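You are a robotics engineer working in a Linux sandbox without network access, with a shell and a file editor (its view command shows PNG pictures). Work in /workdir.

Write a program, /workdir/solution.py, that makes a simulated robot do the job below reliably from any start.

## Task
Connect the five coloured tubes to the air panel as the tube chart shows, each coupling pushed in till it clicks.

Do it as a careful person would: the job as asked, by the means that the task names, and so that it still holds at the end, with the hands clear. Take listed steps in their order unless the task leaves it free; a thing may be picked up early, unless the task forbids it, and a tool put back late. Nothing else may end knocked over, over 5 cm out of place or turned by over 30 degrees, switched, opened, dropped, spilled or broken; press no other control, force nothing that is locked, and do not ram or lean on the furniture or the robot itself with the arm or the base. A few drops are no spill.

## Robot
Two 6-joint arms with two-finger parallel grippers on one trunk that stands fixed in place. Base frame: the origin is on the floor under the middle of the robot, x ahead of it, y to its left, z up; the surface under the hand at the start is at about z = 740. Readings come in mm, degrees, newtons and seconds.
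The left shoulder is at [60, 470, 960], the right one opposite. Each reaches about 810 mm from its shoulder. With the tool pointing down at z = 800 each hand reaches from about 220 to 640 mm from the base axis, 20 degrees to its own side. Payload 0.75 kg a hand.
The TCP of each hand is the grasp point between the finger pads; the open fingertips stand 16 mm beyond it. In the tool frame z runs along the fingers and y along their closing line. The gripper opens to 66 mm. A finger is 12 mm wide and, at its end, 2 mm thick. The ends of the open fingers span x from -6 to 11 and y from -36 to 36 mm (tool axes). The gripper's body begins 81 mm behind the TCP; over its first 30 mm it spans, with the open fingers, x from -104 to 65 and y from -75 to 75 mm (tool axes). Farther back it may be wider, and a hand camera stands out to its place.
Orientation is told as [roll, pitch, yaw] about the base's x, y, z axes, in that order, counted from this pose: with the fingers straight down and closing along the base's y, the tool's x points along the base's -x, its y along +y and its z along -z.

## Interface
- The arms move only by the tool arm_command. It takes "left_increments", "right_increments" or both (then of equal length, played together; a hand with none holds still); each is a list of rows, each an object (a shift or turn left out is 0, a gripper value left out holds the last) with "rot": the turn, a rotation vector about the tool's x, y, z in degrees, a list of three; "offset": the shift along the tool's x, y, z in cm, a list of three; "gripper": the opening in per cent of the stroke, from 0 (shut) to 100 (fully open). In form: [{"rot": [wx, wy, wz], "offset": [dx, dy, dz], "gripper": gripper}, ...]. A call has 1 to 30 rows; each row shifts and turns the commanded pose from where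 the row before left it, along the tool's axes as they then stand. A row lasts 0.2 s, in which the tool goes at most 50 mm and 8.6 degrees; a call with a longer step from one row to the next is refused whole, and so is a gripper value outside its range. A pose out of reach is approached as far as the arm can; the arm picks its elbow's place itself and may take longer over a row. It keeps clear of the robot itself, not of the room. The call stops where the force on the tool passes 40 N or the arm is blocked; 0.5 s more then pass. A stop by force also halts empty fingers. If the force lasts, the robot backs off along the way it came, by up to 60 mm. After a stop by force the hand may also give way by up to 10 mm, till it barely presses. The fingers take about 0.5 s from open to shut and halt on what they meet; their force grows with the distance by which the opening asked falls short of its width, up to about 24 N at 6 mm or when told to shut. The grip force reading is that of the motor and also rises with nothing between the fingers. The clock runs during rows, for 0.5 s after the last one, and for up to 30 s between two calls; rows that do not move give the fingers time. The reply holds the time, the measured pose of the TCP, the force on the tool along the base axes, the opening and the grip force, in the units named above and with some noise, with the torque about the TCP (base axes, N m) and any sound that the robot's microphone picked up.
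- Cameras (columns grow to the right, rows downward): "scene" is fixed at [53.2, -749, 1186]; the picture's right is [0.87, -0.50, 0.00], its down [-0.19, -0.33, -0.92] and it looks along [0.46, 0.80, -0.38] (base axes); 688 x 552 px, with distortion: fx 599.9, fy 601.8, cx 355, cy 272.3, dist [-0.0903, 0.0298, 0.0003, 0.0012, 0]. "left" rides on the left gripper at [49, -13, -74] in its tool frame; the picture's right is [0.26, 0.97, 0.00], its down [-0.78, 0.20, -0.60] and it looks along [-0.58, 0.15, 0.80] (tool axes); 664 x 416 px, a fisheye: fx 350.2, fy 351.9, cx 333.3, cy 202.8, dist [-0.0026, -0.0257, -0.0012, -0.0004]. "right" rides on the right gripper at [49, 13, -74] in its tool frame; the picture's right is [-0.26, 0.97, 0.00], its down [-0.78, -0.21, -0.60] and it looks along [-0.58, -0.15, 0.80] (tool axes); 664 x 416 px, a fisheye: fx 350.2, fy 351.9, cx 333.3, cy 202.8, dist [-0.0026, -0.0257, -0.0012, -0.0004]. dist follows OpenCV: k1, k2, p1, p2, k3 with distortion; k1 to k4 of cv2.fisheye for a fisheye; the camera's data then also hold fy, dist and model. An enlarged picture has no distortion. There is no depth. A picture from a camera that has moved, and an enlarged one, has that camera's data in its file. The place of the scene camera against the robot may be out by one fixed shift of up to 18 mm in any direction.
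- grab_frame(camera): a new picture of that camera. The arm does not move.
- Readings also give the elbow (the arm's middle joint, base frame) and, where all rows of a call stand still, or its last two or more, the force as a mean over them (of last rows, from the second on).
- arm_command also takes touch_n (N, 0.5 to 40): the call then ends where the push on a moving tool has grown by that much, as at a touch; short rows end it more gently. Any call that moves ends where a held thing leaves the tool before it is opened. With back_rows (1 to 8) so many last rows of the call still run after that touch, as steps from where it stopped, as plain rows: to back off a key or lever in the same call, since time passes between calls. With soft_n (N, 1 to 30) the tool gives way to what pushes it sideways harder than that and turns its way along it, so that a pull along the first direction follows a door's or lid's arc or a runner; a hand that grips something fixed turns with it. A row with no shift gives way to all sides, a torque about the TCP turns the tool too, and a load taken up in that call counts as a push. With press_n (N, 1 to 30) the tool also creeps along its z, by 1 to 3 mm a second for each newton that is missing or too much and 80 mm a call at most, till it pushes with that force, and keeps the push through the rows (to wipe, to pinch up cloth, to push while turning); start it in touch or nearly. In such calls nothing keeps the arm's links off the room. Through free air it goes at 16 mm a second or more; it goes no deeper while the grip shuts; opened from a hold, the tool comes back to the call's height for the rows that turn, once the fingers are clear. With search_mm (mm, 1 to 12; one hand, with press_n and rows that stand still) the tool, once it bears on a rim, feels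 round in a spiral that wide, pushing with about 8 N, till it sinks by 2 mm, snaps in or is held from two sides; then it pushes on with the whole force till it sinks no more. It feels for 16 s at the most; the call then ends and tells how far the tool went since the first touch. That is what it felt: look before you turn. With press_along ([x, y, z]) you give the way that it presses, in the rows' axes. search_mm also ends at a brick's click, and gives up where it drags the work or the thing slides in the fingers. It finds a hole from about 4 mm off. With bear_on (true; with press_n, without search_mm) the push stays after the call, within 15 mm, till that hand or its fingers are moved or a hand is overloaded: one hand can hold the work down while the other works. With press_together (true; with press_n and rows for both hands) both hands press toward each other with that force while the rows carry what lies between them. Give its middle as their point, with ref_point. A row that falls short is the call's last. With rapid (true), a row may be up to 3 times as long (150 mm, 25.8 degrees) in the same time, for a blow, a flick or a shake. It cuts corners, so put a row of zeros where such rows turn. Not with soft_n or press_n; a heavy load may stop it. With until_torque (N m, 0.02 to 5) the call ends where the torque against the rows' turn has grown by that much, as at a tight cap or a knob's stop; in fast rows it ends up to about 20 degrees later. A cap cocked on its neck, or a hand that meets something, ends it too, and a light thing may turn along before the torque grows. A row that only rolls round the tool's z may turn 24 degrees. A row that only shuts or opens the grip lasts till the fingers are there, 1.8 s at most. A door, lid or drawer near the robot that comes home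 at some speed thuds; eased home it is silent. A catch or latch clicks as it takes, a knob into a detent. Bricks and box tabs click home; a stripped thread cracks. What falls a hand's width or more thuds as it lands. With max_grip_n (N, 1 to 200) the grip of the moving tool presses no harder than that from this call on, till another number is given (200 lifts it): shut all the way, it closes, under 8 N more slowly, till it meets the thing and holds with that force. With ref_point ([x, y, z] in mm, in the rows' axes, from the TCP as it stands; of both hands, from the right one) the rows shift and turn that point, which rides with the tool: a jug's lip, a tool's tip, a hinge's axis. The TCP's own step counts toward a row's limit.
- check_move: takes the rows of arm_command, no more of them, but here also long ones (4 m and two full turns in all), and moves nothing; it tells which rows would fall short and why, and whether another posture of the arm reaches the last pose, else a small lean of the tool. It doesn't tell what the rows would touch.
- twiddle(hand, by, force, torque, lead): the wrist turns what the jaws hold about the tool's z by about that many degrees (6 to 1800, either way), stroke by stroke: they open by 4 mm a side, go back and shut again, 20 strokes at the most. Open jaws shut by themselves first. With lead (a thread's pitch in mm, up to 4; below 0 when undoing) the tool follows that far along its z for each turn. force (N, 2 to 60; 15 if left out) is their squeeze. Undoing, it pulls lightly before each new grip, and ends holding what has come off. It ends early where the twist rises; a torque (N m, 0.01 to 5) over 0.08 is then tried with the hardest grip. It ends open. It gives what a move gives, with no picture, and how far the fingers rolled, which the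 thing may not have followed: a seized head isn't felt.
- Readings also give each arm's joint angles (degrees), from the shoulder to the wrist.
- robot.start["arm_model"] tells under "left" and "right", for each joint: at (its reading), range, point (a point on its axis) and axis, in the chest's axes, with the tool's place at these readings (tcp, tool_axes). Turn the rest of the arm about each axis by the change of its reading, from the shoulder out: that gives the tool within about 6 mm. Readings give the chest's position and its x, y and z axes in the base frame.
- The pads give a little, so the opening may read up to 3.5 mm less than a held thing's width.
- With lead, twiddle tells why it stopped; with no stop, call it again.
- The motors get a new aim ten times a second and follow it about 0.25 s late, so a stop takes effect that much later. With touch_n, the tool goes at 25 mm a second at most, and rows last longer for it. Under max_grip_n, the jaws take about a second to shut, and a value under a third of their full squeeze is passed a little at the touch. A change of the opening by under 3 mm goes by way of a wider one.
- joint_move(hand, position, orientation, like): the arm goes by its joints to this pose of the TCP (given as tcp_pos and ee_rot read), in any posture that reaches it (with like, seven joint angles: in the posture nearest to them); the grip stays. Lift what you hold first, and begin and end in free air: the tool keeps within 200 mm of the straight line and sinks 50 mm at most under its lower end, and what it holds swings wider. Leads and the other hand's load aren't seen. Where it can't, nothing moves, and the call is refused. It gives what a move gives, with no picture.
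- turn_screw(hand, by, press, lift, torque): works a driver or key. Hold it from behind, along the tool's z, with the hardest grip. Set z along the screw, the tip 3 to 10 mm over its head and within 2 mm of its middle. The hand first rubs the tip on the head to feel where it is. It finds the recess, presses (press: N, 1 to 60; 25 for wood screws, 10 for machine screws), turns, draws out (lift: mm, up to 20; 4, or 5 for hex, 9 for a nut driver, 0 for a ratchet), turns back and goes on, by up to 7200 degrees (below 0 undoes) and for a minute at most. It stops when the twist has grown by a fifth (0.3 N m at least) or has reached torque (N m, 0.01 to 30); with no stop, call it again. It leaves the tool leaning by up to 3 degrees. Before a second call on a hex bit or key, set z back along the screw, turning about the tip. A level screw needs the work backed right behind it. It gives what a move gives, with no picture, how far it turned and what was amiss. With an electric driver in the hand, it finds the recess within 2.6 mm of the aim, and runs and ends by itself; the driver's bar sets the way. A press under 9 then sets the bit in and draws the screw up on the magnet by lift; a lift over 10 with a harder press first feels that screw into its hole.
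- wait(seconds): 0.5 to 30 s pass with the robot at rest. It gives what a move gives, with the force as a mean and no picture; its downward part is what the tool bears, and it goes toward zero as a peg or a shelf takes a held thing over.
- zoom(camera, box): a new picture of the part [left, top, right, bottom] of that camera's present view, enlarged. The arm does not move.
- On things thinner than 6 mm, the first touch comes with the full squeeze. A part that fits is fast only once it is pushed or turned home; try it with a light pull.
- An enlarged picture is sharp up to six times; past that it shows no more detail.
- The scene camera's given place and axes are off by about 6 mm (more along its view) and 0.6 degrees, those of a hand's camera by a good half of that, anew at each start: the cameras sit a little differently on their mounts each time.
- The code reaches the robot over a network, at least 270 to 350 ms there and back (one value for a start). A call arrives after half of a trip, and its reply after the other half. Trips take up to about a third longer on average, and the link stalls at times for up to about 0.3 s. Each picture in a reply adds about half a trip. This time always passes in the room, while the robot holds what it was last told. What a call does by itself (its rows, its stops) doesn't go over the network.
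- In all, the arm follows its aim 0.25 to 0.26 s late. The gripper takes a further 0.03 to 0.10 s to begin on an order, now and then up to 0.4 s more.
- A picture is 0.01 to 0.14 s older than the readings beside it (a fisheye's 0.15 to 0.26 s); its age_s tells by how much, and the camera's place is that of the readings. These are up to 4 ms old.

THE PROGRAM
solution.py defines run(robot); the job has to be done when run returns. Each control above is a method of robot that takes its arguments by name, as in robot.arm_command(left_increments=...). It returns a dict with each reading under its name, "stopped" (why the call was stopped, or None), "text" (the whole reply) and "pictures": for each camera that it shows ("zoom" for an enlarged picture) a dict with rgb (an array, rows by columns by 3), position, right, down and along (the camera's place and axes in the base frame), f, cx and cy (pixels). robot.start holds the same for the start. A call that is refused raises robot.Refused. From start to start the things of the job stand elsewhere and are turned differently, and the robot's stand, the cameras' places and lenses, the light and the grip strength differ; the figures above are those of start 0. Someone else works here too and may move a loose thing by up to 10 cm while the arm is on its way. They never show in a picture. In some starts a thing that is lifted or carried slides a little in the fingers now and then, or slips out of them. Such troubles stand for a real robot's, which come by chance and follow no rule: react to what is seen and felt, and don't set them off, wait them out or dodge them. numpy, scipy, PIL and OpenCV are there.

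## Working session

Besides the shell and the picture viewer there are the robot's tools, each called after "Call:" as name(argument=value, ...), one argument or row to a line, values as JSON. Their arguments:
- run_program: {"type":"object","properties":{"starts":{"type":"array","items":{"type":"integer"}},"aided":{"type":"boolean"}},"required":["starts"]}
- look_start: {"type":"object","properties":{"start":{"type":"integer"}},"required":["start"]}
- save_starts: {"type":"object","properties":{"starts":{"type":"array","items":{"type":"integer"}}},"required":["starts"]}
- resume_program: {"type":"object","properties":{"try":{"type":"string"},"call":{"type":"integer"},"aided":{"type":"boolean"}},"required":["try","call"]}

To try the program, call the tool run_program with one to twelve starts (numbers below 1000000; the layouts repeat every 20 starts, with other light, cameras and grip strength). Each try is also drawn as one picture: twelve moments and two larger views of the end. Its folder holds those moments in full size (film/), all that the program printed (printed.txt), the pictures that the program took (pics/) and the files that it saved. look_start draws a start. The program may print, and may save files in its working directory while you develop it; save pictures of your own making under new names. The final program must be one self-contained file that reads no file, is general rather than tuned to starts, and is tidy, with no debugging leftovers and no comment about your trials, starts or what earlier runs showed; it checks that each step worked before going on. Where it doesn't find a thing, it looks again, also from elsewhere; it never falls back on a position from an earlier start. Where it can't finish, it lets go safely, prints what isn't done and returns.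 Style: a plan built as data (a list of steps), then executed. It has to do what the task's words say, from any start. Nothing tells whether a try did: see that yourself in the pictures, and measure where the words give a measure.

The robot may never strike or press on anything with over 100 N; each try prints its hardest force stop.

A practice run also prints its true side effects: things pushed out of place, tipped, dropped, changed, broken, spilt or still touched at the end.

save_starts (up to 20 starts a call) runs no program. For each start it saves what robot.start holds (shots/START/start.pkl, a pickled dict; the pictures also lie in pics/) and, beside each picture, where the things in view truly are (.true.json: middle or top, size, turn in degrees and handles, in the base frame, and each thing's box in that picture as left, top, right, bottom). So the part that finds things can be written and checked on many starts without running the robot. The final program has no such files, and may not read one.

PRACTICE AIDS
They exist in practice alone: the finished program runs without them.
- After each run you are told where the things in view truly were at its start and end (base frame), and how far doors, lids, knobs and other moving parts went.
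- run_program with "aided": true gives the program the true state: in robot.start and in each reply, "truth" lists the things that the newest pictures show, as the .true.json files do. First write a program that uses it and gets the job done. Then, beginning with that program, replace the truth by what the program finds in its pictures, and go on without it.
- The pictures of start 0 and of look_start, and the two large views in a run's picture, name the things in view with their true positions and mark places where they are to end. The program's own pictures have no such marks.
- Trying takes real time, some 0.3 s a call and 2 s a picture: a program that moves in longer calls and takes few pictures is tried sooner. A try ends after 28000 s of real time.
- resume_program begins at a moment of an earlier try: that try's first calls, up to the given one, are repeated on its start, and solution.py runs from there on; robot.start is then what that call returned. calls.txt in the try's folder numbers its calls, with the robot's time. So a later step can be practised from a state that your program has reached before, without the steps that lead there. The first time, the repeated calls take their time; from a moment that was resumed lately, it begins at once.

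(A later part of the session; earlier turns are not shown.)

```bash
cd /workdir && cat src/40_arm.py | sed -n '95,300p'; cat dev/rec.py; cat dev/mk.sh; cat dev/pp.py
```

```text
    def tool_at(self, q, errors):
        return self.chain.forward(q + self.offsets(q, errors))[0]

    def lens(self, errors):
        """The camera's pose in the tool's frame."""
        return self.mount.moved(errors[8:], self.mount.p)

    @property
    def pose(self):
        return self.tool_at(self.q, self.errors)

    def command(self, aims, opening=None):
        """One call that leads the commanded pose through these aims. Gives the reply."""
        rows, last = [], self.aim
        for aim in aims:
            parts = math.ceil(max(np.linalg.norm(aim.p - last.p) / 49, last.angle_to(aim) / 0.148, 0.1))
            for part in range(parts):
                goal = last.toward(aim, 1 / (parts - part))
                change, last = last.inverse() @ goal, goal
                rows.append({"offset": (change.p / 10).tolist(), "rot": np.degrees(turn_of(change.R)).tolist()})
        if opening is not None:
            rows[0]["gripper"] = 100 * opening / STROKE
        try:
            reply = self.robot.arm_command(**{self.hand + "_increments": rows[:30]})
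        except self.robot.Refused as refusal:
            raise Setback(f"the {self.hand} arm would not move: {refusal}") from refusal
        self.take(reply)
        self.aim, self.parked = last, False
        if reply["stopped"]:
            self.play, self.aim = np.zeros(6), self.chain.forward(self.q)[0]
        return reply

    def go(self, *targets, step=30.0, opening=None):
        """Move through the targets on straight lines."""
        for target in map(self.chain.within_reach, targets):
            start = self.pose
            parts = math.ceil(max(np.linalg.norm(target.p - start.p) / step, start.angle_to(target) / 0.085, 0.1))
            poses = [start.toward(target, (k + 1) / parts) for k in range(parts)]
            for first in range(0, parts, 26):
                self.follow(poses[first:first + 26], opening)

    def follow(self, poses, opening):
        """One call through these poses. A joint is led by its friction band, the way that it moves."""
        first, q, stuck, play, aims = self.q, self.q, self.q, self.play, []
        for pose in poses:
            offsets = self.offsets(q, self.errors)
            q = self.chain.inverse(pose, q + offsets) - offsets
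            moves = np.abs(q - stuck) > np.radians(0.06)
            play, stuck = np.where(moves, np.sign(q - stuck), play), np.where(moves, q, stuck)
            aims.append(self.chain.forward(q + play * self.band)[0])
        self.aim = self.chain.forward(first + self.play * self.band)[0]
        if stopped := self.command(aims, opening)["stopped"]:
            raise Setback(f"the {self.hand} arm {stopped}")
        turned = (self.play * play < -0.9) & (np.abs(q - first) > np.radians(2)) & (np.abs(q - self.q) < np.radians(1))
        self.band = np.clip(self.band + 0.2 * turned * play * (q - self.q), np.radians(0.1), np.radians(1.3))
        self.play, self.aim = play, self.chain.forward(self.q + play * self.band)[0]

    def nudge(self, twist):
        """Shift and turn the commanded pose, whether or not the hand can follow. Gives what was heard."""
        aim = self.aim.moved(twist, self.aim.p)
        return str(self.command([self.aim.toward(aim, 0.5), aim]).get("heard") or "")

    def relax(self):
        """Take the push of the nudges off."""
        here = self.chain.forward(self.q)[0]
        self.command([self.aim.toward(here, share) for share in (0.25, 0.5, 0.75, 1)])
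        self.play = np.zeros(6)

    def give(self, direction):
        """The nudge that makes the soft joints push with one newton in that direction."""
        J = self.chain.forward(self.q)[1]
        return J @ (J[:3].T @ direction / self.STIFFNESS)

    def grip(self, opening):
        self.command([self.aim], opening)

    def over(self, target, height, opening=None):
        """Move to the target, crossing at that height or above."""
        stages = [pose.at_height(height) for pose in (self.pose, target) if pose.p[2] < height - 5]
        self.go(*stages, target, opening=opening)

    def back_off(self, distance, opening=None):
        """Draw the hand back along its fingers."""
        self.go(self.pose.shifted(-distance * self.pose.R[:, 2]), step=12, opening=opening)

    def park(self):
        if not self.parked:
            self.over(Pose(np.array([330.0, self.side * 440, 1020]), DOWN), CLEAR_Z, STROKE)
            self.parked = True

    def look(self, at=None, span=0.0):
        """A picture from this hand with its camera's true pose; enlarged to span mm round a point, if given."""
        if at is None:
            data = self.robot.grab_frame(camera=self.hand)["pictures"][self.hand]
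        else:
            whole = Picture(self.robot.start["pictures"][self.hand])
            whole.pose = self.pose @ self.lens(self.errors)
            half = min(span / 2 * whole.scale(at), whole.size[1] / 2 - 1)
            middle = np.clip(whole.project(at), half, whole.size - 1 - half)
            box = [round(v) for v in (*(middle - half), *(middle + half))]
            data = self.robot.zoom(camera=self.hand, box=box)["pictures"]["zoom"]
        picture = Picture(data)
        picture.q = self.chain.inverse(picture.pose @ self.mount.inverse(), self.q)
        picture.tool = self.tool_at(picture.q, self.errors)
        picture.pose = picture.tool @ self.lens(self.errors)
        picture.hide_fingers(picture.tool, self.width)
        return picture


class Calibration:
    """The panel's pose and the arms' errors, fitted together to all camera fixes on the panel."""

    SPREAD = np.array([15, 15, 1.5, math.radians(2)])
    SCATTER = np.diag(np.repeat([0.3, math.radians(0.1)], 3) ** 2)

    def __init__(self, arms, panel):
        self.arms, self.first, self.panel, self.fixes = arms, panel, panel, []
        self.x = np.zeros(len(self.SPREAD) + len(arms) * len(Arm.SPREAD))

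    def split(self, x):
        panel = self.first.moved(np.r_[x[:3], 0, 0, x[3]], self.first.p)
        return panel, dict(zip(self.arms, np.split(x[4:], len(self.arms))))

    def add(self, arm, q, fix):
        """Fit anew with this fix; one that disagrees with the others is left out. Gives whether it was kept."""
        whiten = np.linalg.cholesky(np.linalg.inv(np.linalg.inv(fix.information) + self.SCATTER)).T
        self.fixes.append((arm, q, self.panel.inverse() @ fix.pose, fix.pose.local(fix.pivot), whiten))
        spread = np.r_[self.SPREAD, np.tile(Arm.SPREAD, len(self.arms))]
        x, _, misses = fit(self.misses, self.x, spread, softs=(30, 6, 3))
        dbg("   cal", np.sqrt((misses.reshape(-1, 6) ** 2).mean(1)))  # DEV
        if np.sqrt(np.mean(misses[-6:] ** 2)) > 4:
            self.fixes.pop()
            return False
        self.x, (self.panel, errors) = x, self.split(x)
        for each in self.arms:
            each.errors = errors[each]
        return True

    def misses(self, x):
        panel, errors = self.split(x)
        rows = []
        for arm, q, seen, pivot, whiten in self.fixes:
            model, seen = arm.tool_at(q, errors[arm]) @ arm.lens(errors[arm]), panel @ seen
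            rows.append(whiten @ np.r_[model.at(pivot) - seen.at(pivot), turn_of(model.R @ seen.R.T)])
        return np.concatenate(rows)


class Plugging:
    """A hand that holds a coupling in line with its port. held: its pose in the fingers; seat: its pose once home."""

    def __init__(self, arm, held, seat):
        self.arm, self.held, self.seat, self.inward = arm, held, seat, seat.R[:, 0]
        self.clicked = False

    def tool_at(self, depth):
        return self.seat.shifted((depth - SEATED) * self.inward) @ self.held.inverse()

    @property
    def depth(self):
        """How far the nose is in the port, if the coupling has not slid in the fingers."""
        return SEATED + ((self.arm.pose @ self.held).p - self.seat.p) @ self.inward

    @property
    def resistance(self):
        return -self.arm.force @ self.inward

    def approach(self):
        """Bring the nose up to the port. Gives what the joints' friction reads as on the way."""
        self.arm.go(self.tool_at(-13), self.tool_at(-6), step=4)
        friction = self.resistance
        self.arm.go(self.tool_at(-2), step=4)
        return friction

    def push(self, friction):
        """Push along the port's axis, in steps that keep the soft arm on it. True if the coupling then holds."""
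        arm = self.arm
        give, load = arm.give(self.inward), 0.0
        for _ in range(30):
            goal = self.tool_at(self.depth)
            amiss = np.r_[goal.p - arm.pose.p, 0.5 * turn_of(goal.R @ arm.pose.R.T)]
            resists = self.depth > 2 or load > 2
            heard = arm.nudge(0.8 * amiss + np.r_[1.2 * self.inward, 0, 0, 0] + 1.2 * resists * give)
            self.clicked, load = "snap" in heard or "click" in heard, self.resistance - friction
            PUSH.append(f"{self.depth:.1f}/{load:.0f}({(arm.pose.p - self.tool_at(self.depth).p)[1]:.1f},{(arm.pose.p - self.tool_at(self.depth).p)[2]:.1f})")  # DEV
            if self.clicked or load > 22 or self.depth > SEATED + 5 or (load > 7.5 and self.depth < 3.5):
                break
        dbg("  push", self.clicked, " ".join(PUSH)); PUSH.clear()  # DEV
        deep = self.depth > SEATED - 4
        arm.relax()
        if deep and self.withstands([7] if self.clicked else [3.5] * 4):
            return True
        arm.go(self.tool_at(-8), step=3)
        return False

    def withstands(self, pulls):
        """Whether the coupling stays in while the pull grows by these steps (N)."""
        start, give = self.depth, self.arm.give(self.inward)
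        for pull in pulls:
            self.arm.nudge(-pull * give)
            if self.depth < start - 2.5:
                break
        holds = self.depth >= start - 2.5
        dbg("  pull", self.depth - start, self.resistance)  # DEV
        self.arm.relax()
        return holds

import pickle, time, traceback
DBG = open("dbg.txt", "w")
np.set_printoptions(precision=1, suppress=True, linewidth=220)
NOTES = []
def dbg(*a):
    print(f"[{REC.n if REC else 0}]", *[f"{v:.2f}" if isinstance(v, (float, np.floating)) else v for v in a], file=DBG, flush=True)
def note(tag, picture=None, **kw):
    d = dict(tag=tag, n=REC.n, truth=REC.truth, **kw)
    if picture is not None:
        d.update(data={**picture.data, "rgb": cv2.imencode(".png", np.asarray(picture.data["rgb"]))[1]}, pose=tuple(picture.pose), hidden=np.packbits(picture.hidden),
                 tool=tuple(picture.tool) if hasattr(picture, "tool") else None, call=picture.call)
    NOTES.append(d)
REC = None
class Recorder:
    def __init__(self, robot):
        global REC
        REC = self; self.robot = robot; self.start = robot.start; self.Refused = robot.Refused; self.n = 0; self.truth = robot.start.get("truth"); self.t0 = time.time()
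    def __getattr__(self, name):
        f = getattr(self.robot, name)
        def call(**kw):
            r = f(**kw); self.n += 1
            if r.get("truth"): self.truth = r["truth"]
            extra = [l for l in r["text"].split("\n") if not l.startswith(("left", "right", "chest", "t:", "taken", "stops so far")) and "of its own" not in l]
            if extra: dbg("   TEXT", extra)
            return r
        return call
def truth(colour):
    out = []
    for t in REC.truth or []:
        if t["name"] == colour + " coupling":
            a, b = np.radians(t["yaw"] + 90), np.radians(t["tilt"]); d = np.array([np.cos(a) * np.sin(b), np.sin(a) * np.sin(b), np.cos(b)])
            out.append((np.array(t["centre"]), d))
    return out
_init = Picture.__init__
def _keep(self, data):
    _init(self, data); self.data = data; self.call = REC.n if REC else 0
Picture.__init__ = _keep
PUSH = []
def dbg_err(job, colour, pose):
    T = truth(colour)
    if not T: return ("-",)
    c, d = min(T, key=lambda t: np.linalg.norm(t[0] - pose.p)); a = pose.R[:, 0]
    return pose.p - c, round(math.degrees(math.acos(min(1, abs(a @ d))))), "pitch", round(math.degrees(math.asin(a[2]))), "head", round(math.degrees(heading(a)))
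def dbg_ends(job, colour, found):
    out = []
    for e in found:
        T = truth(colour); d = min([np.linalg.norm(t[0] - e.place) for t in T] or [-1])
        out.append(f"{job.bench.panel.local(e.place).round()} {math.degrees(heading(e.axis)):.0f}d s{e.score:.2f} e{d:.0f}")
    if out: dbg("    see", colour, "; ".join(out))
def dbg_seated(job, arm, colour, port, held):
    pass
def finish(job=None):
    dbg("real time", time.time() - REC.t0, "cpu", time.process_time(), "seated", job and job.bench and sorted(job.bench.seated))
    if job and job.bench: pickle.dump(tuple(job.bench.panel), open("panel.pkl", "wb"))
    pickle.dump(NOTES, open("notes.pkl", "wb"))
#!/bin/bash
# build an experiment: dev build + an extra file that redefines run
cd /workdir; dev/build.sh >/dev/null; cat $1 >> solution.py; python3 -c "import ast;ast.parse(open('solution.py').read())" && echo built
import sys,cv2,numpy as np,glob
ims=[]
for run,names in eval(sys.argv[1]):
    for n in names:
        f=glob.glob(f'runs/{run}/pics/{n:03d}_*.png')[0] if isinstance(n,int) else glob.glob(f'runs/{run}/{n}*')[0]
        im=cv2.imread(f); im=cv2.resize(im,(round(im.shape[1]*330/im.shape[0]),330),interpolation=cv2.INTER_AREA)
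        cv2.putText(im,f"{run[9:]} {f.split('/')[-1][:-4]}",(5,20),0,0.6,(0,255,255),2); ims.append(im)
W=1600; rows=[[]]
for im in ims:
    if sum(i.shape[1] for i in rows[-1])+im.shape[1]>W: rows.append([])
    rows[-1].append(im)
out=np.zeros((330*len(rows),W,3),np.uint8)
for k,r in enumerate(rows):
    x=np.hstack(r); out[330*k:330*k+330,:x.shape[1]]=x
cv2.imwrite(sys.argv[2] if len(sys.argv)>2 else 'v/a.png',out)
```

```bash
cd /workdir && for r in 028_start120 028_start341 028_start89319 032_start100536; do echo == $r; grep -c "slid too far" runs/$r/printed.txt; grep "tube" runs/$r/printed.txt | grep -v "clicked into" | head -12; done; grep -h "tube: " runs/032*/printed.txt runs/033*/printed.txt runs/034*/printed.txt| grep -v "clicked into" | sort | uniq -c; ls -d runs/032* runs/031* runs/030* runs/029*; grep -B3 -A3 "slid too" runs/032_start100536/dbg.txt | head -60
```

```text
== 028_start120
3
green tube: the coupling has slid too far in the fingers
red tube: the coupling has slid too far in the fingers
red tube: the coupling has slid too far in the fingers
All five tubes are connected.
== 028_start341
7
blue tube: the coupling has slid too far in the fingers
red tube: the coupling has slid too far in the fingers
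red tube: the coupling has slid too far in the fingers
black tube: the coupling has slid too far in the fingers
black tube: the coupling has slid too far in the fingers
black tube: the coupling has slid too far in the fingers
black tube: the coupling has slid too far in the fingers
All five tubes are connected.
== 028_start89319
1
black tube: the coupling has slid too far in the fingers
black tube: holds without a click in COUNTER IN
black tube: may be loose in COUNTER IN
All five tubes are connected.
== 032_start100536
1
yellow tube: the coupling has slid too far in the fingers
All five tubes are connected.
      1 black tube: holds without a click in COUNTER IN
      1 black tube: may be loose in COUNTER IN
      2 green tube: another tube is in the fingers' way
      5 green tube: no loose end was found
      4 green tube: the coupling is not where it seemed to be
      1 green tube: the hand has no room at the coupling
      1 green tube: the tube offers no hold
      1 yellow tube: the coupling has slid too far in the fingers
      1 yellow tube: the hand has no room at the coupling
runs/029_start141
runs/029_start145
runs/029_start146
runs/029_start147
runs/029_start148
runs/029_start158
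runs/029_start44435
runs/029_start55656
runs/029_start89319
runs/030_start100200
runs/030_start100221
runs/030_start100242
runs/030_start100263
runs/030_start100284
runs/030_start100305
runs/030_start100326
runs/030_start100347
runs/030_start100368
runs/030_start100389
runs/031_start100410
runs/031_start100431
runs/031_start100452
runs/031_start100473
runs/031_start100494
runs/031_start100515
runs/031_start100536
runs/031_start100557
runs/031_start100578
runs/031_start100599
runs/032_start100515
runs/032_start100536
runs/032_start161
runs/032_start167
runs/032_start176
runs/032_start196
runs/032_start55656
runs/032_start89319
[251]   width 14.50 squeeze 33.60
[258]   held [ 4.3  1.1 14.1] moved [-0.2  1.1 -2.8] 4.45 err [ 0.7 -1.7 -3.1] 1 pitch 4 head 0 share 0.97
[258]   port [-0.1  0.3 -0.7] (np.int64(48), np.int64(31)) cost inf
[258] SETBACK the coupling has slid too far in the fingers 
[266]     see yellow [-80. 195.   9.] 0d s0.97 e2; [-104.   56.   10.] -26d s0.85 e2
[266]     see green [-91. -58.   8.] 0d s0.78 e4; [-88.  14.   8.] -1d s0.55 e3
[266]     see red [ -43. -226.    8.] -12d s0.59 e4
```

```bash
cd /workdir && cat runs/034_start200615/printed.txt | head -40; ls runs/034_start200615/pics | grep png | sed -n '55,100p' | tr '\n' ' '; wc -l runs/034_start200615/calls.txt; grep -n "zoom\|grab" runs/034_start200615/calls.txt | sed -n '52,90p' | cut -c1-120
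```

```text
blue tube: clicked into DRYER IN
blue tube: clicked into AIR OUT
yellow tube: clicked into DRYER OUT
yellow tube: clicked into FILTER IN
red tube: clicked into MIXER IN
red tube: clicked into METER OUT
green tube: clicked into FILTER OUT
green tube: another tube is in the fingers' way
green tube: the coupling is not where it seemed to be
green tube: the coupling is not where it seemed to be
green tube: no loose end was found
black tube: clicked into COUNTER IN
green tube: the hand has no room at the coupling
green tube: no loose end was found
black tube: clicked into MIXER OUT
green tube: the coupling is not where it seemed to be
green tube: the tube offers no hold
green tube: no loose end was found
green tube: the coupling is not where it seemed to be
green tube: no loose end was found
green tube: no loose end was found
Not done: green tube to METER IN
285_zoom.png 287_zoom.png 298_zoom.png 322_left.png 325_right.png 328_right.png 330_zoom.png 332_zoom.png 344_zoom.png 368_right.png 370_zoom.png 372_zoom.png 383_zoom.png 409_right.png 412_left.png 414_zoom.png 416_zoom.png 428_zoom.png 452_right.png 454_right.png 456_right.png 458_zoom.png 460_zoom.png 463_right.png 465_right.png 467_right.png 469_right.png 484_right.png 486_right.png 488_right.png 490_zoom.png 492_zoom.png 496_right.png 498_right.png 500_right.png 502_zoom.png 504_zoom.png 507_right.png 509_right.png 511_right.png 513_right.png 515_right.png 517_right.png 519_right.png 522_right.png 524_right.png 880 runs/034_start200615/calls.txt
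246:246 429.4 s zoom
248:248 431.8 s zoom
258:258 446.7 s zoom
281:281 479.2 s grab_frame
284:284 484.3 s grab_frame
286:286 488.1 s grab_frame
288:288 492.1 s zoom
290:290 494.4 s zoom
301:301 516.3 s zoom
324:324 549.2 s grab_frame
326:326 553.0 s zoom
328:328 555.3 s zoom
339:339 571.6 s zoom
363:363 606.4 s grab_frame
366:366 610.8 s grab_frame
368:368 614.2 s zoom
370:370 616.6 s zoom
381:381 640.1 s zoom
404:404 676.1 s grab_frame
406:406 678.6 s grab_frame
408:408 681.3 s grab_frame
410:410 685.7 s zoom
412:412 688.0 s zoom
415:415 694.0 s grab_frame
417:417 696.7 s grab_frame
419:419 699.4 s grab_frame
421:421 702.4 s grab_frame
435:435 726.0 s grab_frame
437:437 728.7 s grab_frame
439:439 731.6 s grab_frame
441:441 736.7 s zoom
443:443 739.0 s zoom
446:446 745.6 s grab_frame
448:448 748.3 s grab_frame
450:450 751.0 s grab_frame
452:452 756.1 s zoom
454:454 758.4 s zoom
457:457 765.2 s grab_frame
459:459 767.8 s grab_frame
```

```bash
cd /workdir && python3 dev/pp.py "[('034_start200615',[456,458,460,467,469,484,488,490,492,500,502,504])]" v/a.png
```

```text
(no output)
```

View /workdir/v/a.png

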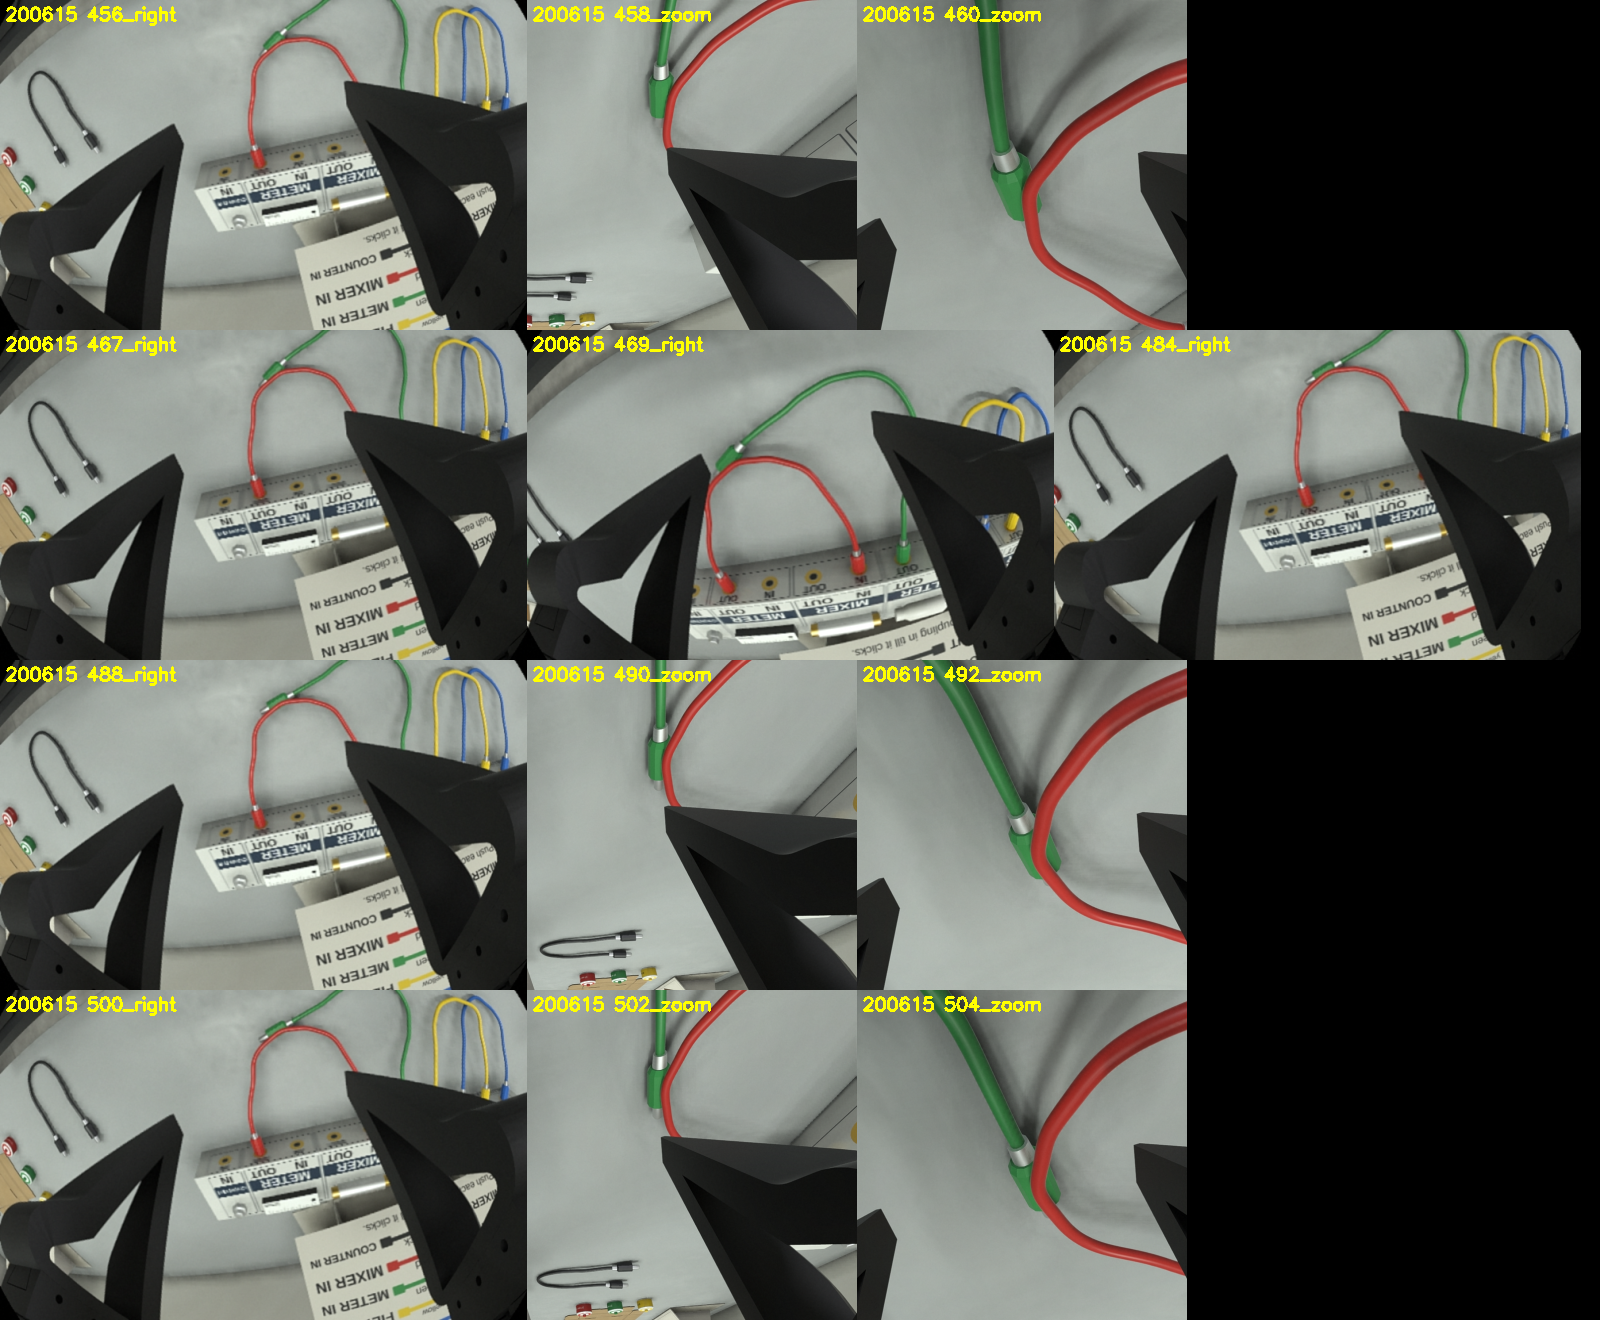

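```bash
cd /workdir && cat dev/exp25.py; sed -n '400,406p' runs/034_start200615/calls.txt; cat src/30_coupling.py
```

```text
RNG = np.random.default_rng()
def where(job, step, tag):
    arm = step.arm
    picture = arm.look()
    T = truth(step.colour)
    if len(T) < 2:
        job.robot.grab_frame(camera="scene"); T = truth(step.colour)
    T.sort(key=lambda t: np.linalg.norm(t[0] - arm.pose.p))
    if len(T) == 2:
        d = (T[1][0] - T[0][0]); a = T[1][1] * np.sign(T[1][1][0])
        dbg("W", tag, step.colour, step.port, step.mate, round(d[0]), round(d[1] * step.mate), round(T[1][0][2]), round(step.mate * math.degrees(heading(a))))
    else:
        dbg("W", tag, step.colour, step.port, step.mate, "unseen")
    note("landing", picture, colour=step.colour, port=step.port, mate=step.mate, panel=tuple(job.bench.panel), seated=job.bench.seated, variant=tag)
_carry = Job.carry
def carry(self, step, target):
    if not step.mate or step.port is None: return _carry(self, step, target)
    arm, panel = step.arm, self.bench.panel
    _carry(self, step, target); where(self, step, "first")
    left = step.mate * self.bench.left
    for k in range(12):
        v = k % 4
        far = target.shifted(arm.side * self.bench.left * RNG.uniform(60, 220) - 30 * X)
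        arm.go(target.at_height(HANGING_Z), far.at_height(HANGING_Z))
        out = target.shifted(left * (0 if v == 0 else 50))
        arm.go(out.at_height(HANGING_Z), out.at_height(STANDING_Z))
        path = {0: [], 1: [], 2: [out.at_height(870), target.at_height(825)], 3: [target.at_height(900)]}[v]
        arm.go(*path, target, step=15)
        where(self, step, f"v{v}")
Job.carry = carry
400 667.0 s arm_command
401 668.2 s arm_command
402 672.3 s arm_command
403 675.7 s arm_command
404 676.1 s grab_frame
405 678.2 s arm_command
406 678.6 s grab_frame

# ---------------------------------------------------------------- the couplings

Coupling = namedtuple("Coupling", "place axis score")

# Where a coupling shows its colour and where it doesn't: (spots along and across it, radius there, coloured, weight).
PATTERN = [(lattice((-11, -7, -3, 1, 5, 8), (-5.5, 0, 5.5)), BODY_RADIUS, True, 3.0),
           (lattice((-21.5, -19.5), (-1.5, 0, 1.5)), 4.4, False, 1.5),
           (lattice((-27, -30, -33, -37), (0,)), 3.0, True, 2.0),
           (lattice((19, 22, 27, 33), (-1.5, 1.5)), 4.0, False, 1.5),
           (lattice((-10, -3, 4, 9), (-11, 11)), 0.0, False, 1.5),
           (lattice((-31, -25, 21, 26), (-7.5, 7.5)), 0.0, False, 1.0)]


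def likeness(picture, colour, places, axes):
    """How well couplings of that colour at these places, pointing along these axes, match the picture: -1 to 1."""
    sight = picture.pose.p - places
    near = unit(sight - axes * (sight * axes).sum(1, keepdims=True))
    side = np.cross(axes, near)
    total = 0.0
    for at, radius, coloured, weight in PATTERN:
        rise = np.sqrt(np.maximum(radius ** 2 - at[:, 1:] ** 2, 0))
        points = places[:, None] + axes[:, None] * at[:, :1] + side[:, None] * at[:, 1:] + near[:, None] * rise
        agreement = np.nan_to_num(2 * sample(picture.colours[colour], picture.project(points)) - 1).mean(1)
        total = total + weight * (agreement if coloured else -agreement)
    return total / sum(group[3] for group in PATTERN)


def match(picture, colour, pose):
    return float(likeness(picture, colour, pose.p[None], pose.R[None, :, 0])[0])


def shows_colour(eye, targets):
    """Whether the rays from the eye to the targets (a coupling's frame) first meet a coloured part."""
    depths = np.arange(-50, 50, 0.2)[:, None]
    points = targets[:, None] + unit(targets - eye)[:, None] * depths
    s, r = points[..., 0], np.hypot(points[..., 1], points[..., 2])
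    hit = np.zeros(s.shape, int)
    for s0, r0, s1, r1, coloured in PROFILE:
        hit[(s >= s0) & (s < s1) & (r < r0 + (r1 - r0) * (s - s0) / (s1 - s0))] = 1 + coloured
    return hit[np.arange(len(hit)), (hit > 0).argmax(1)] == 2


def outline(eye):
    """The edges of a coupling's colour as seen from the eye: points, tangents, normals out of the colour."""
    facing, points, tangents = math.atan2(eye[2], eye[1]), [], []
    for s, radius in ((-24.5, 3.0), (-24.5, 4.1), (-16.5, 4.75), (-16.5, 5.85), (-13.3, BODY_RADIUS), (11.2, 7.8)):
        for angle in facing + np.linspace(0, 2 * np.pi, round(5 * radius), endpoint=False):
            out = Y * math.cos(angle) + Z * math.sin(angle)
            points.append(X * s + radius * out)
            tangents.append(np.cross(X, out))
    for s0, r0, s1, r1, _ in [(-31.0, 3.0, -24.5, 3.0, True)] + PROFILE[1:4]:
        slope = (r1 - r0) / (s1 - s0)
        cosine = (r0 + slope * (eye[0] - s0)) / math.hypot(eye[1], eye[2])
        for angle in facing + math.acos(cosine) * np.array([-1, 1]) if abs(cosine) < 1 else ():
            out = Y * math.cos(angle) + Z * math.sin(angle)
            for s in np.arange(s0 + 1, s1 - 0.5, 1.3):
                points.append(X * s + (r0 + slope * (s - s0)) * out)
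                tangents.append(unit(X + slope * out))
    points, tangents = np.array(points), np.array(tangents)
    normals = unit(np.cross(tangents, points - eye))
    inside, outside = (shows_colour(eye, points + side * 0.2 * normals) for side in (-1, 1))
    edge = inside != outside
    return points[edge], tangents[edge], (normals * np.where(inside, 1, -1)[:, None])[edge]


def refine_coupling(pictures, colour, guess, expected, sigma):
    """Fit a coupling's outline to the pictures, from a guess and with a prior about the expected pose.

    sigma: the prior's spread along the expected pose's x, y, z and about its y and z.
    Gives the pose (x toward the nose) and the share of the outline in view that was found."""
    def posed(x):
        return expected @ Pose(x[:3], turn([0, x[3], x[4]]))

    def misses(x):
        return np.concatenate([((picture.project(posed(x).at(points)) - targets) * across).sum(1) / noise
                               for picture, points, targets, across, noise in edges])

    axis = guess.R[:, 0] @ expected.R
    swing = unit(np.cross(X, axis)) * math.acos(min(1, axis[0]))
    x = np.r_[expected.local(guess.p), swing[1:]]
    for stage, span in enumerate((3.0, 2.5, 2.0, 1.5, 1.0, 0.7, 0.7)):
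        pose, edges, weights, in_view = posed(x), [], [], 0
        if stage % 3 == 0:
            outlines = [outline(pose.local(picture.pose.p)) for picture in pictures]
        for picture, (points, tangents, normals) in zip(pictures, outlines):
            profiles, uv, across, step, weight = cross_sections(
                picture, picture.colours["dark" if colour == "black" else colour], pose.at(points), tangents @ pose.R.T, normals @ pose.R.T)
            scale, response = picture.scale(pose.at(points)), fall(profiles)
            where, height = nearest_edges(response, step, span * scale)
            clear = np.isfinite(response[:, response.shape[1] // 2])
            use = clear & (height > 0.15)
            targets, noise = uv + across * (where * step)[:, None], span * np.maximum(0.25 * scale, 0.6)
            edges.append((picture, points[use], targets[use], across[use], noise[use]))
            weights.append((weight * ramp(height, 0, 0.4))[use])
            in_view += clear.sum()
        if sum(map(len, weights)) < 12:
            return guess, 0.0
        x, _, r = fit(misses, x, sigma, np.concatenate(weights), (4, 2, 1.5))
    return posed(x), float((np.abs(r) < 2).sum() / max(in_view, 40))


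def spot_couplings(picture, colour, panel):
    """The couplings of that colour that lie on the table in this picture, the likeliest first."""
    x, y = np.meshgrid(np.arange(-330, 120, 2.0), np.arange(-620, 620, 2.0), indexing="ij")
    grid = panel.at(np.stack([x, y, np.full(x.shape, BODY_RADIUS)], -1))
    seen = ((x < 0) | (np.abs(y) > PANEL_HALF)) & in_plain_view(picture, grid)
    top = np.nan_to_num(sample(picture.colours[colour], picture.project(grid))) * seen
    mass = cv2.filter2D(top, -1, disc(3) / disc(3).sum())
    blob = mass - 0.9 * cv2.blur(top, (21, 21))
    peaks = np.argwhere((blob == cv2.dilate(blob, np.ones((7, 7)))) & (mass > 0.55) & (blob > 0.25))
    steps = lattice(np.arange(-17.5, 15.1, 2.5), (-3, 0, 3), np.radians(np.arange(0, 360, 10)))
    axes = np.c_[np.cos(steps[:, 2]), np.sin(steps[:, 2]), np.zeros(len(steps))]
    shifts = axes * steps[:, :1] + np.cross(Z, axes) * steps[:, 1:2]
    found = []
    for i, j in sorted(peaks, key=lambda at: -blob[tuple(at)])[:10]:
        scores = likeness(picture, colour, grid[i, j] + shifts, axes)
        best = scores.argmax()
        if scores[best] > 0.45:
            guess = along(grid[i, j] + shifts[best], axes[best])
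            pose, share = refine_coupling([picture], colour, guess, guess, (5, 5, 2.0, 0.08, 0.2))
            score = match(picture, colour, pose)
            if score < scores[best] - 0.1:
                pose, score = guess, scores[best]
            found.append(Coupling(pose.p, pose.R[:, 0], 0.7 * score + 0.3 * share))
    return distinct(found)


def in_plain_view(picture, points):
    steep = unit(picture.pose.p - points)[..., 2] > 0.35
    return picture.shows(points) & steep & (picture.scale(points) > 0.55)


def distinct(couplings):
    kept = []
    for coupling in sorted(couplings, key=lambda c: -c.score):
        if all(np.linalg.norm(coupling.place - other.place) > (42 if coupling.axis @ other.axis < -0.8 else 13) for other in kept):
            kept.append(coupling)
    return kept


def triangulate(first, second, colour, coupling):
    """The pose of a coupling that the first picture shows, with its height and slope from the second."""
    sight = unit(first.pose.p - coupling.place)
    steps = lattice(np.arange(-16, 70, 2.0), np.radians(np.arange(-40, 41, 5)))
    places = coupling.place + steps[:, :1] * sight
    axes = Rotation.from_rotvec(steps[:, 1:] * unit(np.cross(coupling.axis, sight))).apply(coupling.axis)
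    scores = sum(likeness(picture, colour, places, axes) for picture in (first, second))
    scores -= 0.002 * np.abs(places[:, 2] - TABLE_Z - BODY_RADIUS) + 0.15 * np.abs(axes[:, 2])
    guess = along(places[scores.argmax()], axes[scores.argmax()])
    return refine_coupling([first, second], colour, guess, guess, (5, 5, 5, 0.15, 0.2))


def in_fingers(place, axis):
    """The pose (tool axes) of a coupling that the flat fingers have closed on."""
    axis = unit(axis * [1, 0, 1])
    return Pose(place * [1, 0, 1], np.array([axis, Y, np.cross(axis, Y)]).T)


def find_held(picture, colour, held):
    """Where the coupling sits in the fingers (tool axes), and the share of its outline that was found."""
    expected = picture.tool @ held
    steps = lattice(np.arange(-16, 16.1, 2), np.arange(-8, 6.1, 2), np.radians(np.arange(-40, 41, 5)))
    places = expected.at(steps[:, :1] * X + steps[:, 1:2] * Z)
    axes = (np.cos(steps[:, 2:]) * X + np.sin(steps[:, 2:]) * Z) @ expected.R.T
    best = (likeness(picture, colour, places, axes) - np.abs(steps) @ [0.002, 0.01, 0.05]).argmax()
    moved = picture.tool @ in_fingers(picture.tool.local(places[best]), axes[best] @ picture.tool.R)
    fits = [refine_coupling([picture], colour, guess, guess, (4, 1.0, 2, 0.15, 0.02)) for guess in (expected, moved)]
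    pose, share = fits[0] if fits[0][1] > fits[1][1] - 0.05 else fits[1]
    return picture.tool.inverse() @ pose, share


def clutter(picture, colour, own):
    """An image of the tubes and couplings, less the own one: a list of (point, radius) along it.

    The rest of the own tube counts for little, as it does no harm to brush it aside."""
    mask = np.ones(picture.hidden.shape, np.float32)
    for point, radius in own:
        cv2.circle(mask, tuple(picture.project(point).round().astype(int).tolist()), round(radius * picture.scale(point)), 0, -1)
    images = {name: picture.colours[name] * (mask if name == colour else 1) for name in CHART}
    black = np.nan_to_num(images["black"]) ** 2
    for operation, radius in ((cv2.MORPH_CLOSE, 1.2), (cv2.MORPH_OPEN, 1.7)):
        images["black"] = black = cv2.morphologyEx(black, operation, disc(round(radius * picture.scale(own[0][0]))))
    clear = np.where(picture.hidden, np.nan, 0).astype(np.float32)
    return clear + np.max([(image > 0.5) * np.float32(0.1 if name == colour else 1) for name, image in images.items()], axis=0)


def crowding(views, tool, opening):
    """How much of other things (mm^3) lies where the fingers are to go, by all of the (picture, clutter) views."""
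    points = lattice(np.arange(-22, 23, 2), np.arange(-31, 32, 2), np.arange(-35, 14, 2))
    points = points[intrusion(points, opening) > -1]
    filled = np.ones(len(points))
    for picture, image in views:
        filled = np.fmin(filled, sample(image, picture.project(tool.at(points))))
    beside = np.abs(points[:, 1])
    return float(8 * filled @ np.select([beside < BODY_RADIUS, beside < opening / 2 + 2], [1.0, 0.5], 0.1))


def bare_stretch(picture, panel, side):
    """How far out to that side the table shows nothing bulkier than a tube; None if it is not in view."""
    x, y = np.meshgrid(np.arange(-230, -20, 4.0), np.arange(330, 720, 4.0), indexing="ij")
    points = panel.at(np.stack([x, side * y, 0 * x], -1))
    pixels = sample(np.where(picture.hidden[..., None], np.nan, picture.rgb / picture.white()).astype(np.float32), picture.project(points))
    seen = picture.shows(points) & np.isfinite(pixels[..., 0])
    odd = seen & ((pixels.max(2) < 0.5) | (np.ptp(pixels, axis=2) > 0.22))
    bulky = cv2.morphologyEx(odd.astype(np.uint8), cv2.MORPH_OPEN, disc(3), borderType=cv2.BORDER_CONSTANT, borderValue=0)
    return float(y[0, bulky.any(0)].min(initial=y.max())) if seen[:, 25:].mean() > 0.3 else None


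def trace_tube(picture, colour, coupling):
    """Points 5 mm apart on a tube that lies on the table, from the coupling at that pose on."""
    start = coupling.at(-TIP * X) * [1, 1, 0] + Z * (TABLE_Z + 4)
    paths, angles, scores = start[None, None], np.array([heading(-coupling.R[:, 0])]), np.zeros(1)
    bends = np.radians([-18, -9, -4, 0, 4, 9, 18])
    for _ in range(33):
        angles = (angles[:, None] + bends).ravel()
        ways = np.c_[np.cos(angles), np.sin(angles), np.zeros(len(angles))]
        paths = np.repeat(paths, len(bends), axis=0)
        paths = np.concatenate([paths, paths[:, -1:] + 5 * ways[:, None]], axis=1)
        across = paths[:, -1:] + np.cross(Z, ways)[:, None] * np.array([-2, 0, 2])[:, None]
        on_tube = np.nan_to_num(sample(picture.colours[colour], picture.project(across))).mean(1)
        scores = (scores[:, None] - 2 * bends ** 2).ravel() + on_tube
        keep = np.argsort(-scores)[:150]
        paths, angles, scores = paths[keep], angles[keep], scores[keep]
    return paths[0]


def crossings(picture, panel):
    """The (upper, lower) pairs of tubes that cross on the table: the upper cuts the lower one's colour in two."""
    def pieces(colour, least):
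        mask = (steep & (sample(picture.colours[colour], pixels) > 0.5)).astype(np.uint8)
        _, labels, stats, _ = cv2.connectedComponentsWithStats(cv2.morphologyEx(mask, cv2.MORPH_OPEN, disc(1)))
        return [(labels == k).astype(np.uint8) for k in np.flatnonzero(stats[:, cv2.CC_STAT_AREA] > least)[1:]]

    grid = panel.at(lattice(np.arange(-300, 0), np.arange(-620, 620), [5])).reshape(300, -1, 3)
    pixels, steep = picture.project(grid), unit(picture.pose.p - grid)[..., 2] > 0.8
    tubes = {colour: sum(pieces(colour, 160)) for colour in CHART}
    cuts = {colour: sum(cv2.dilate(piece, disc(9)) for piece in pieces(colour, 60)) > 1 for colour in CHART}
    return {(upper, lower) for upper, lower in permutations(CHART, 2) if np.sum(tubes[upper] * cuts[lower]) > 40}
```

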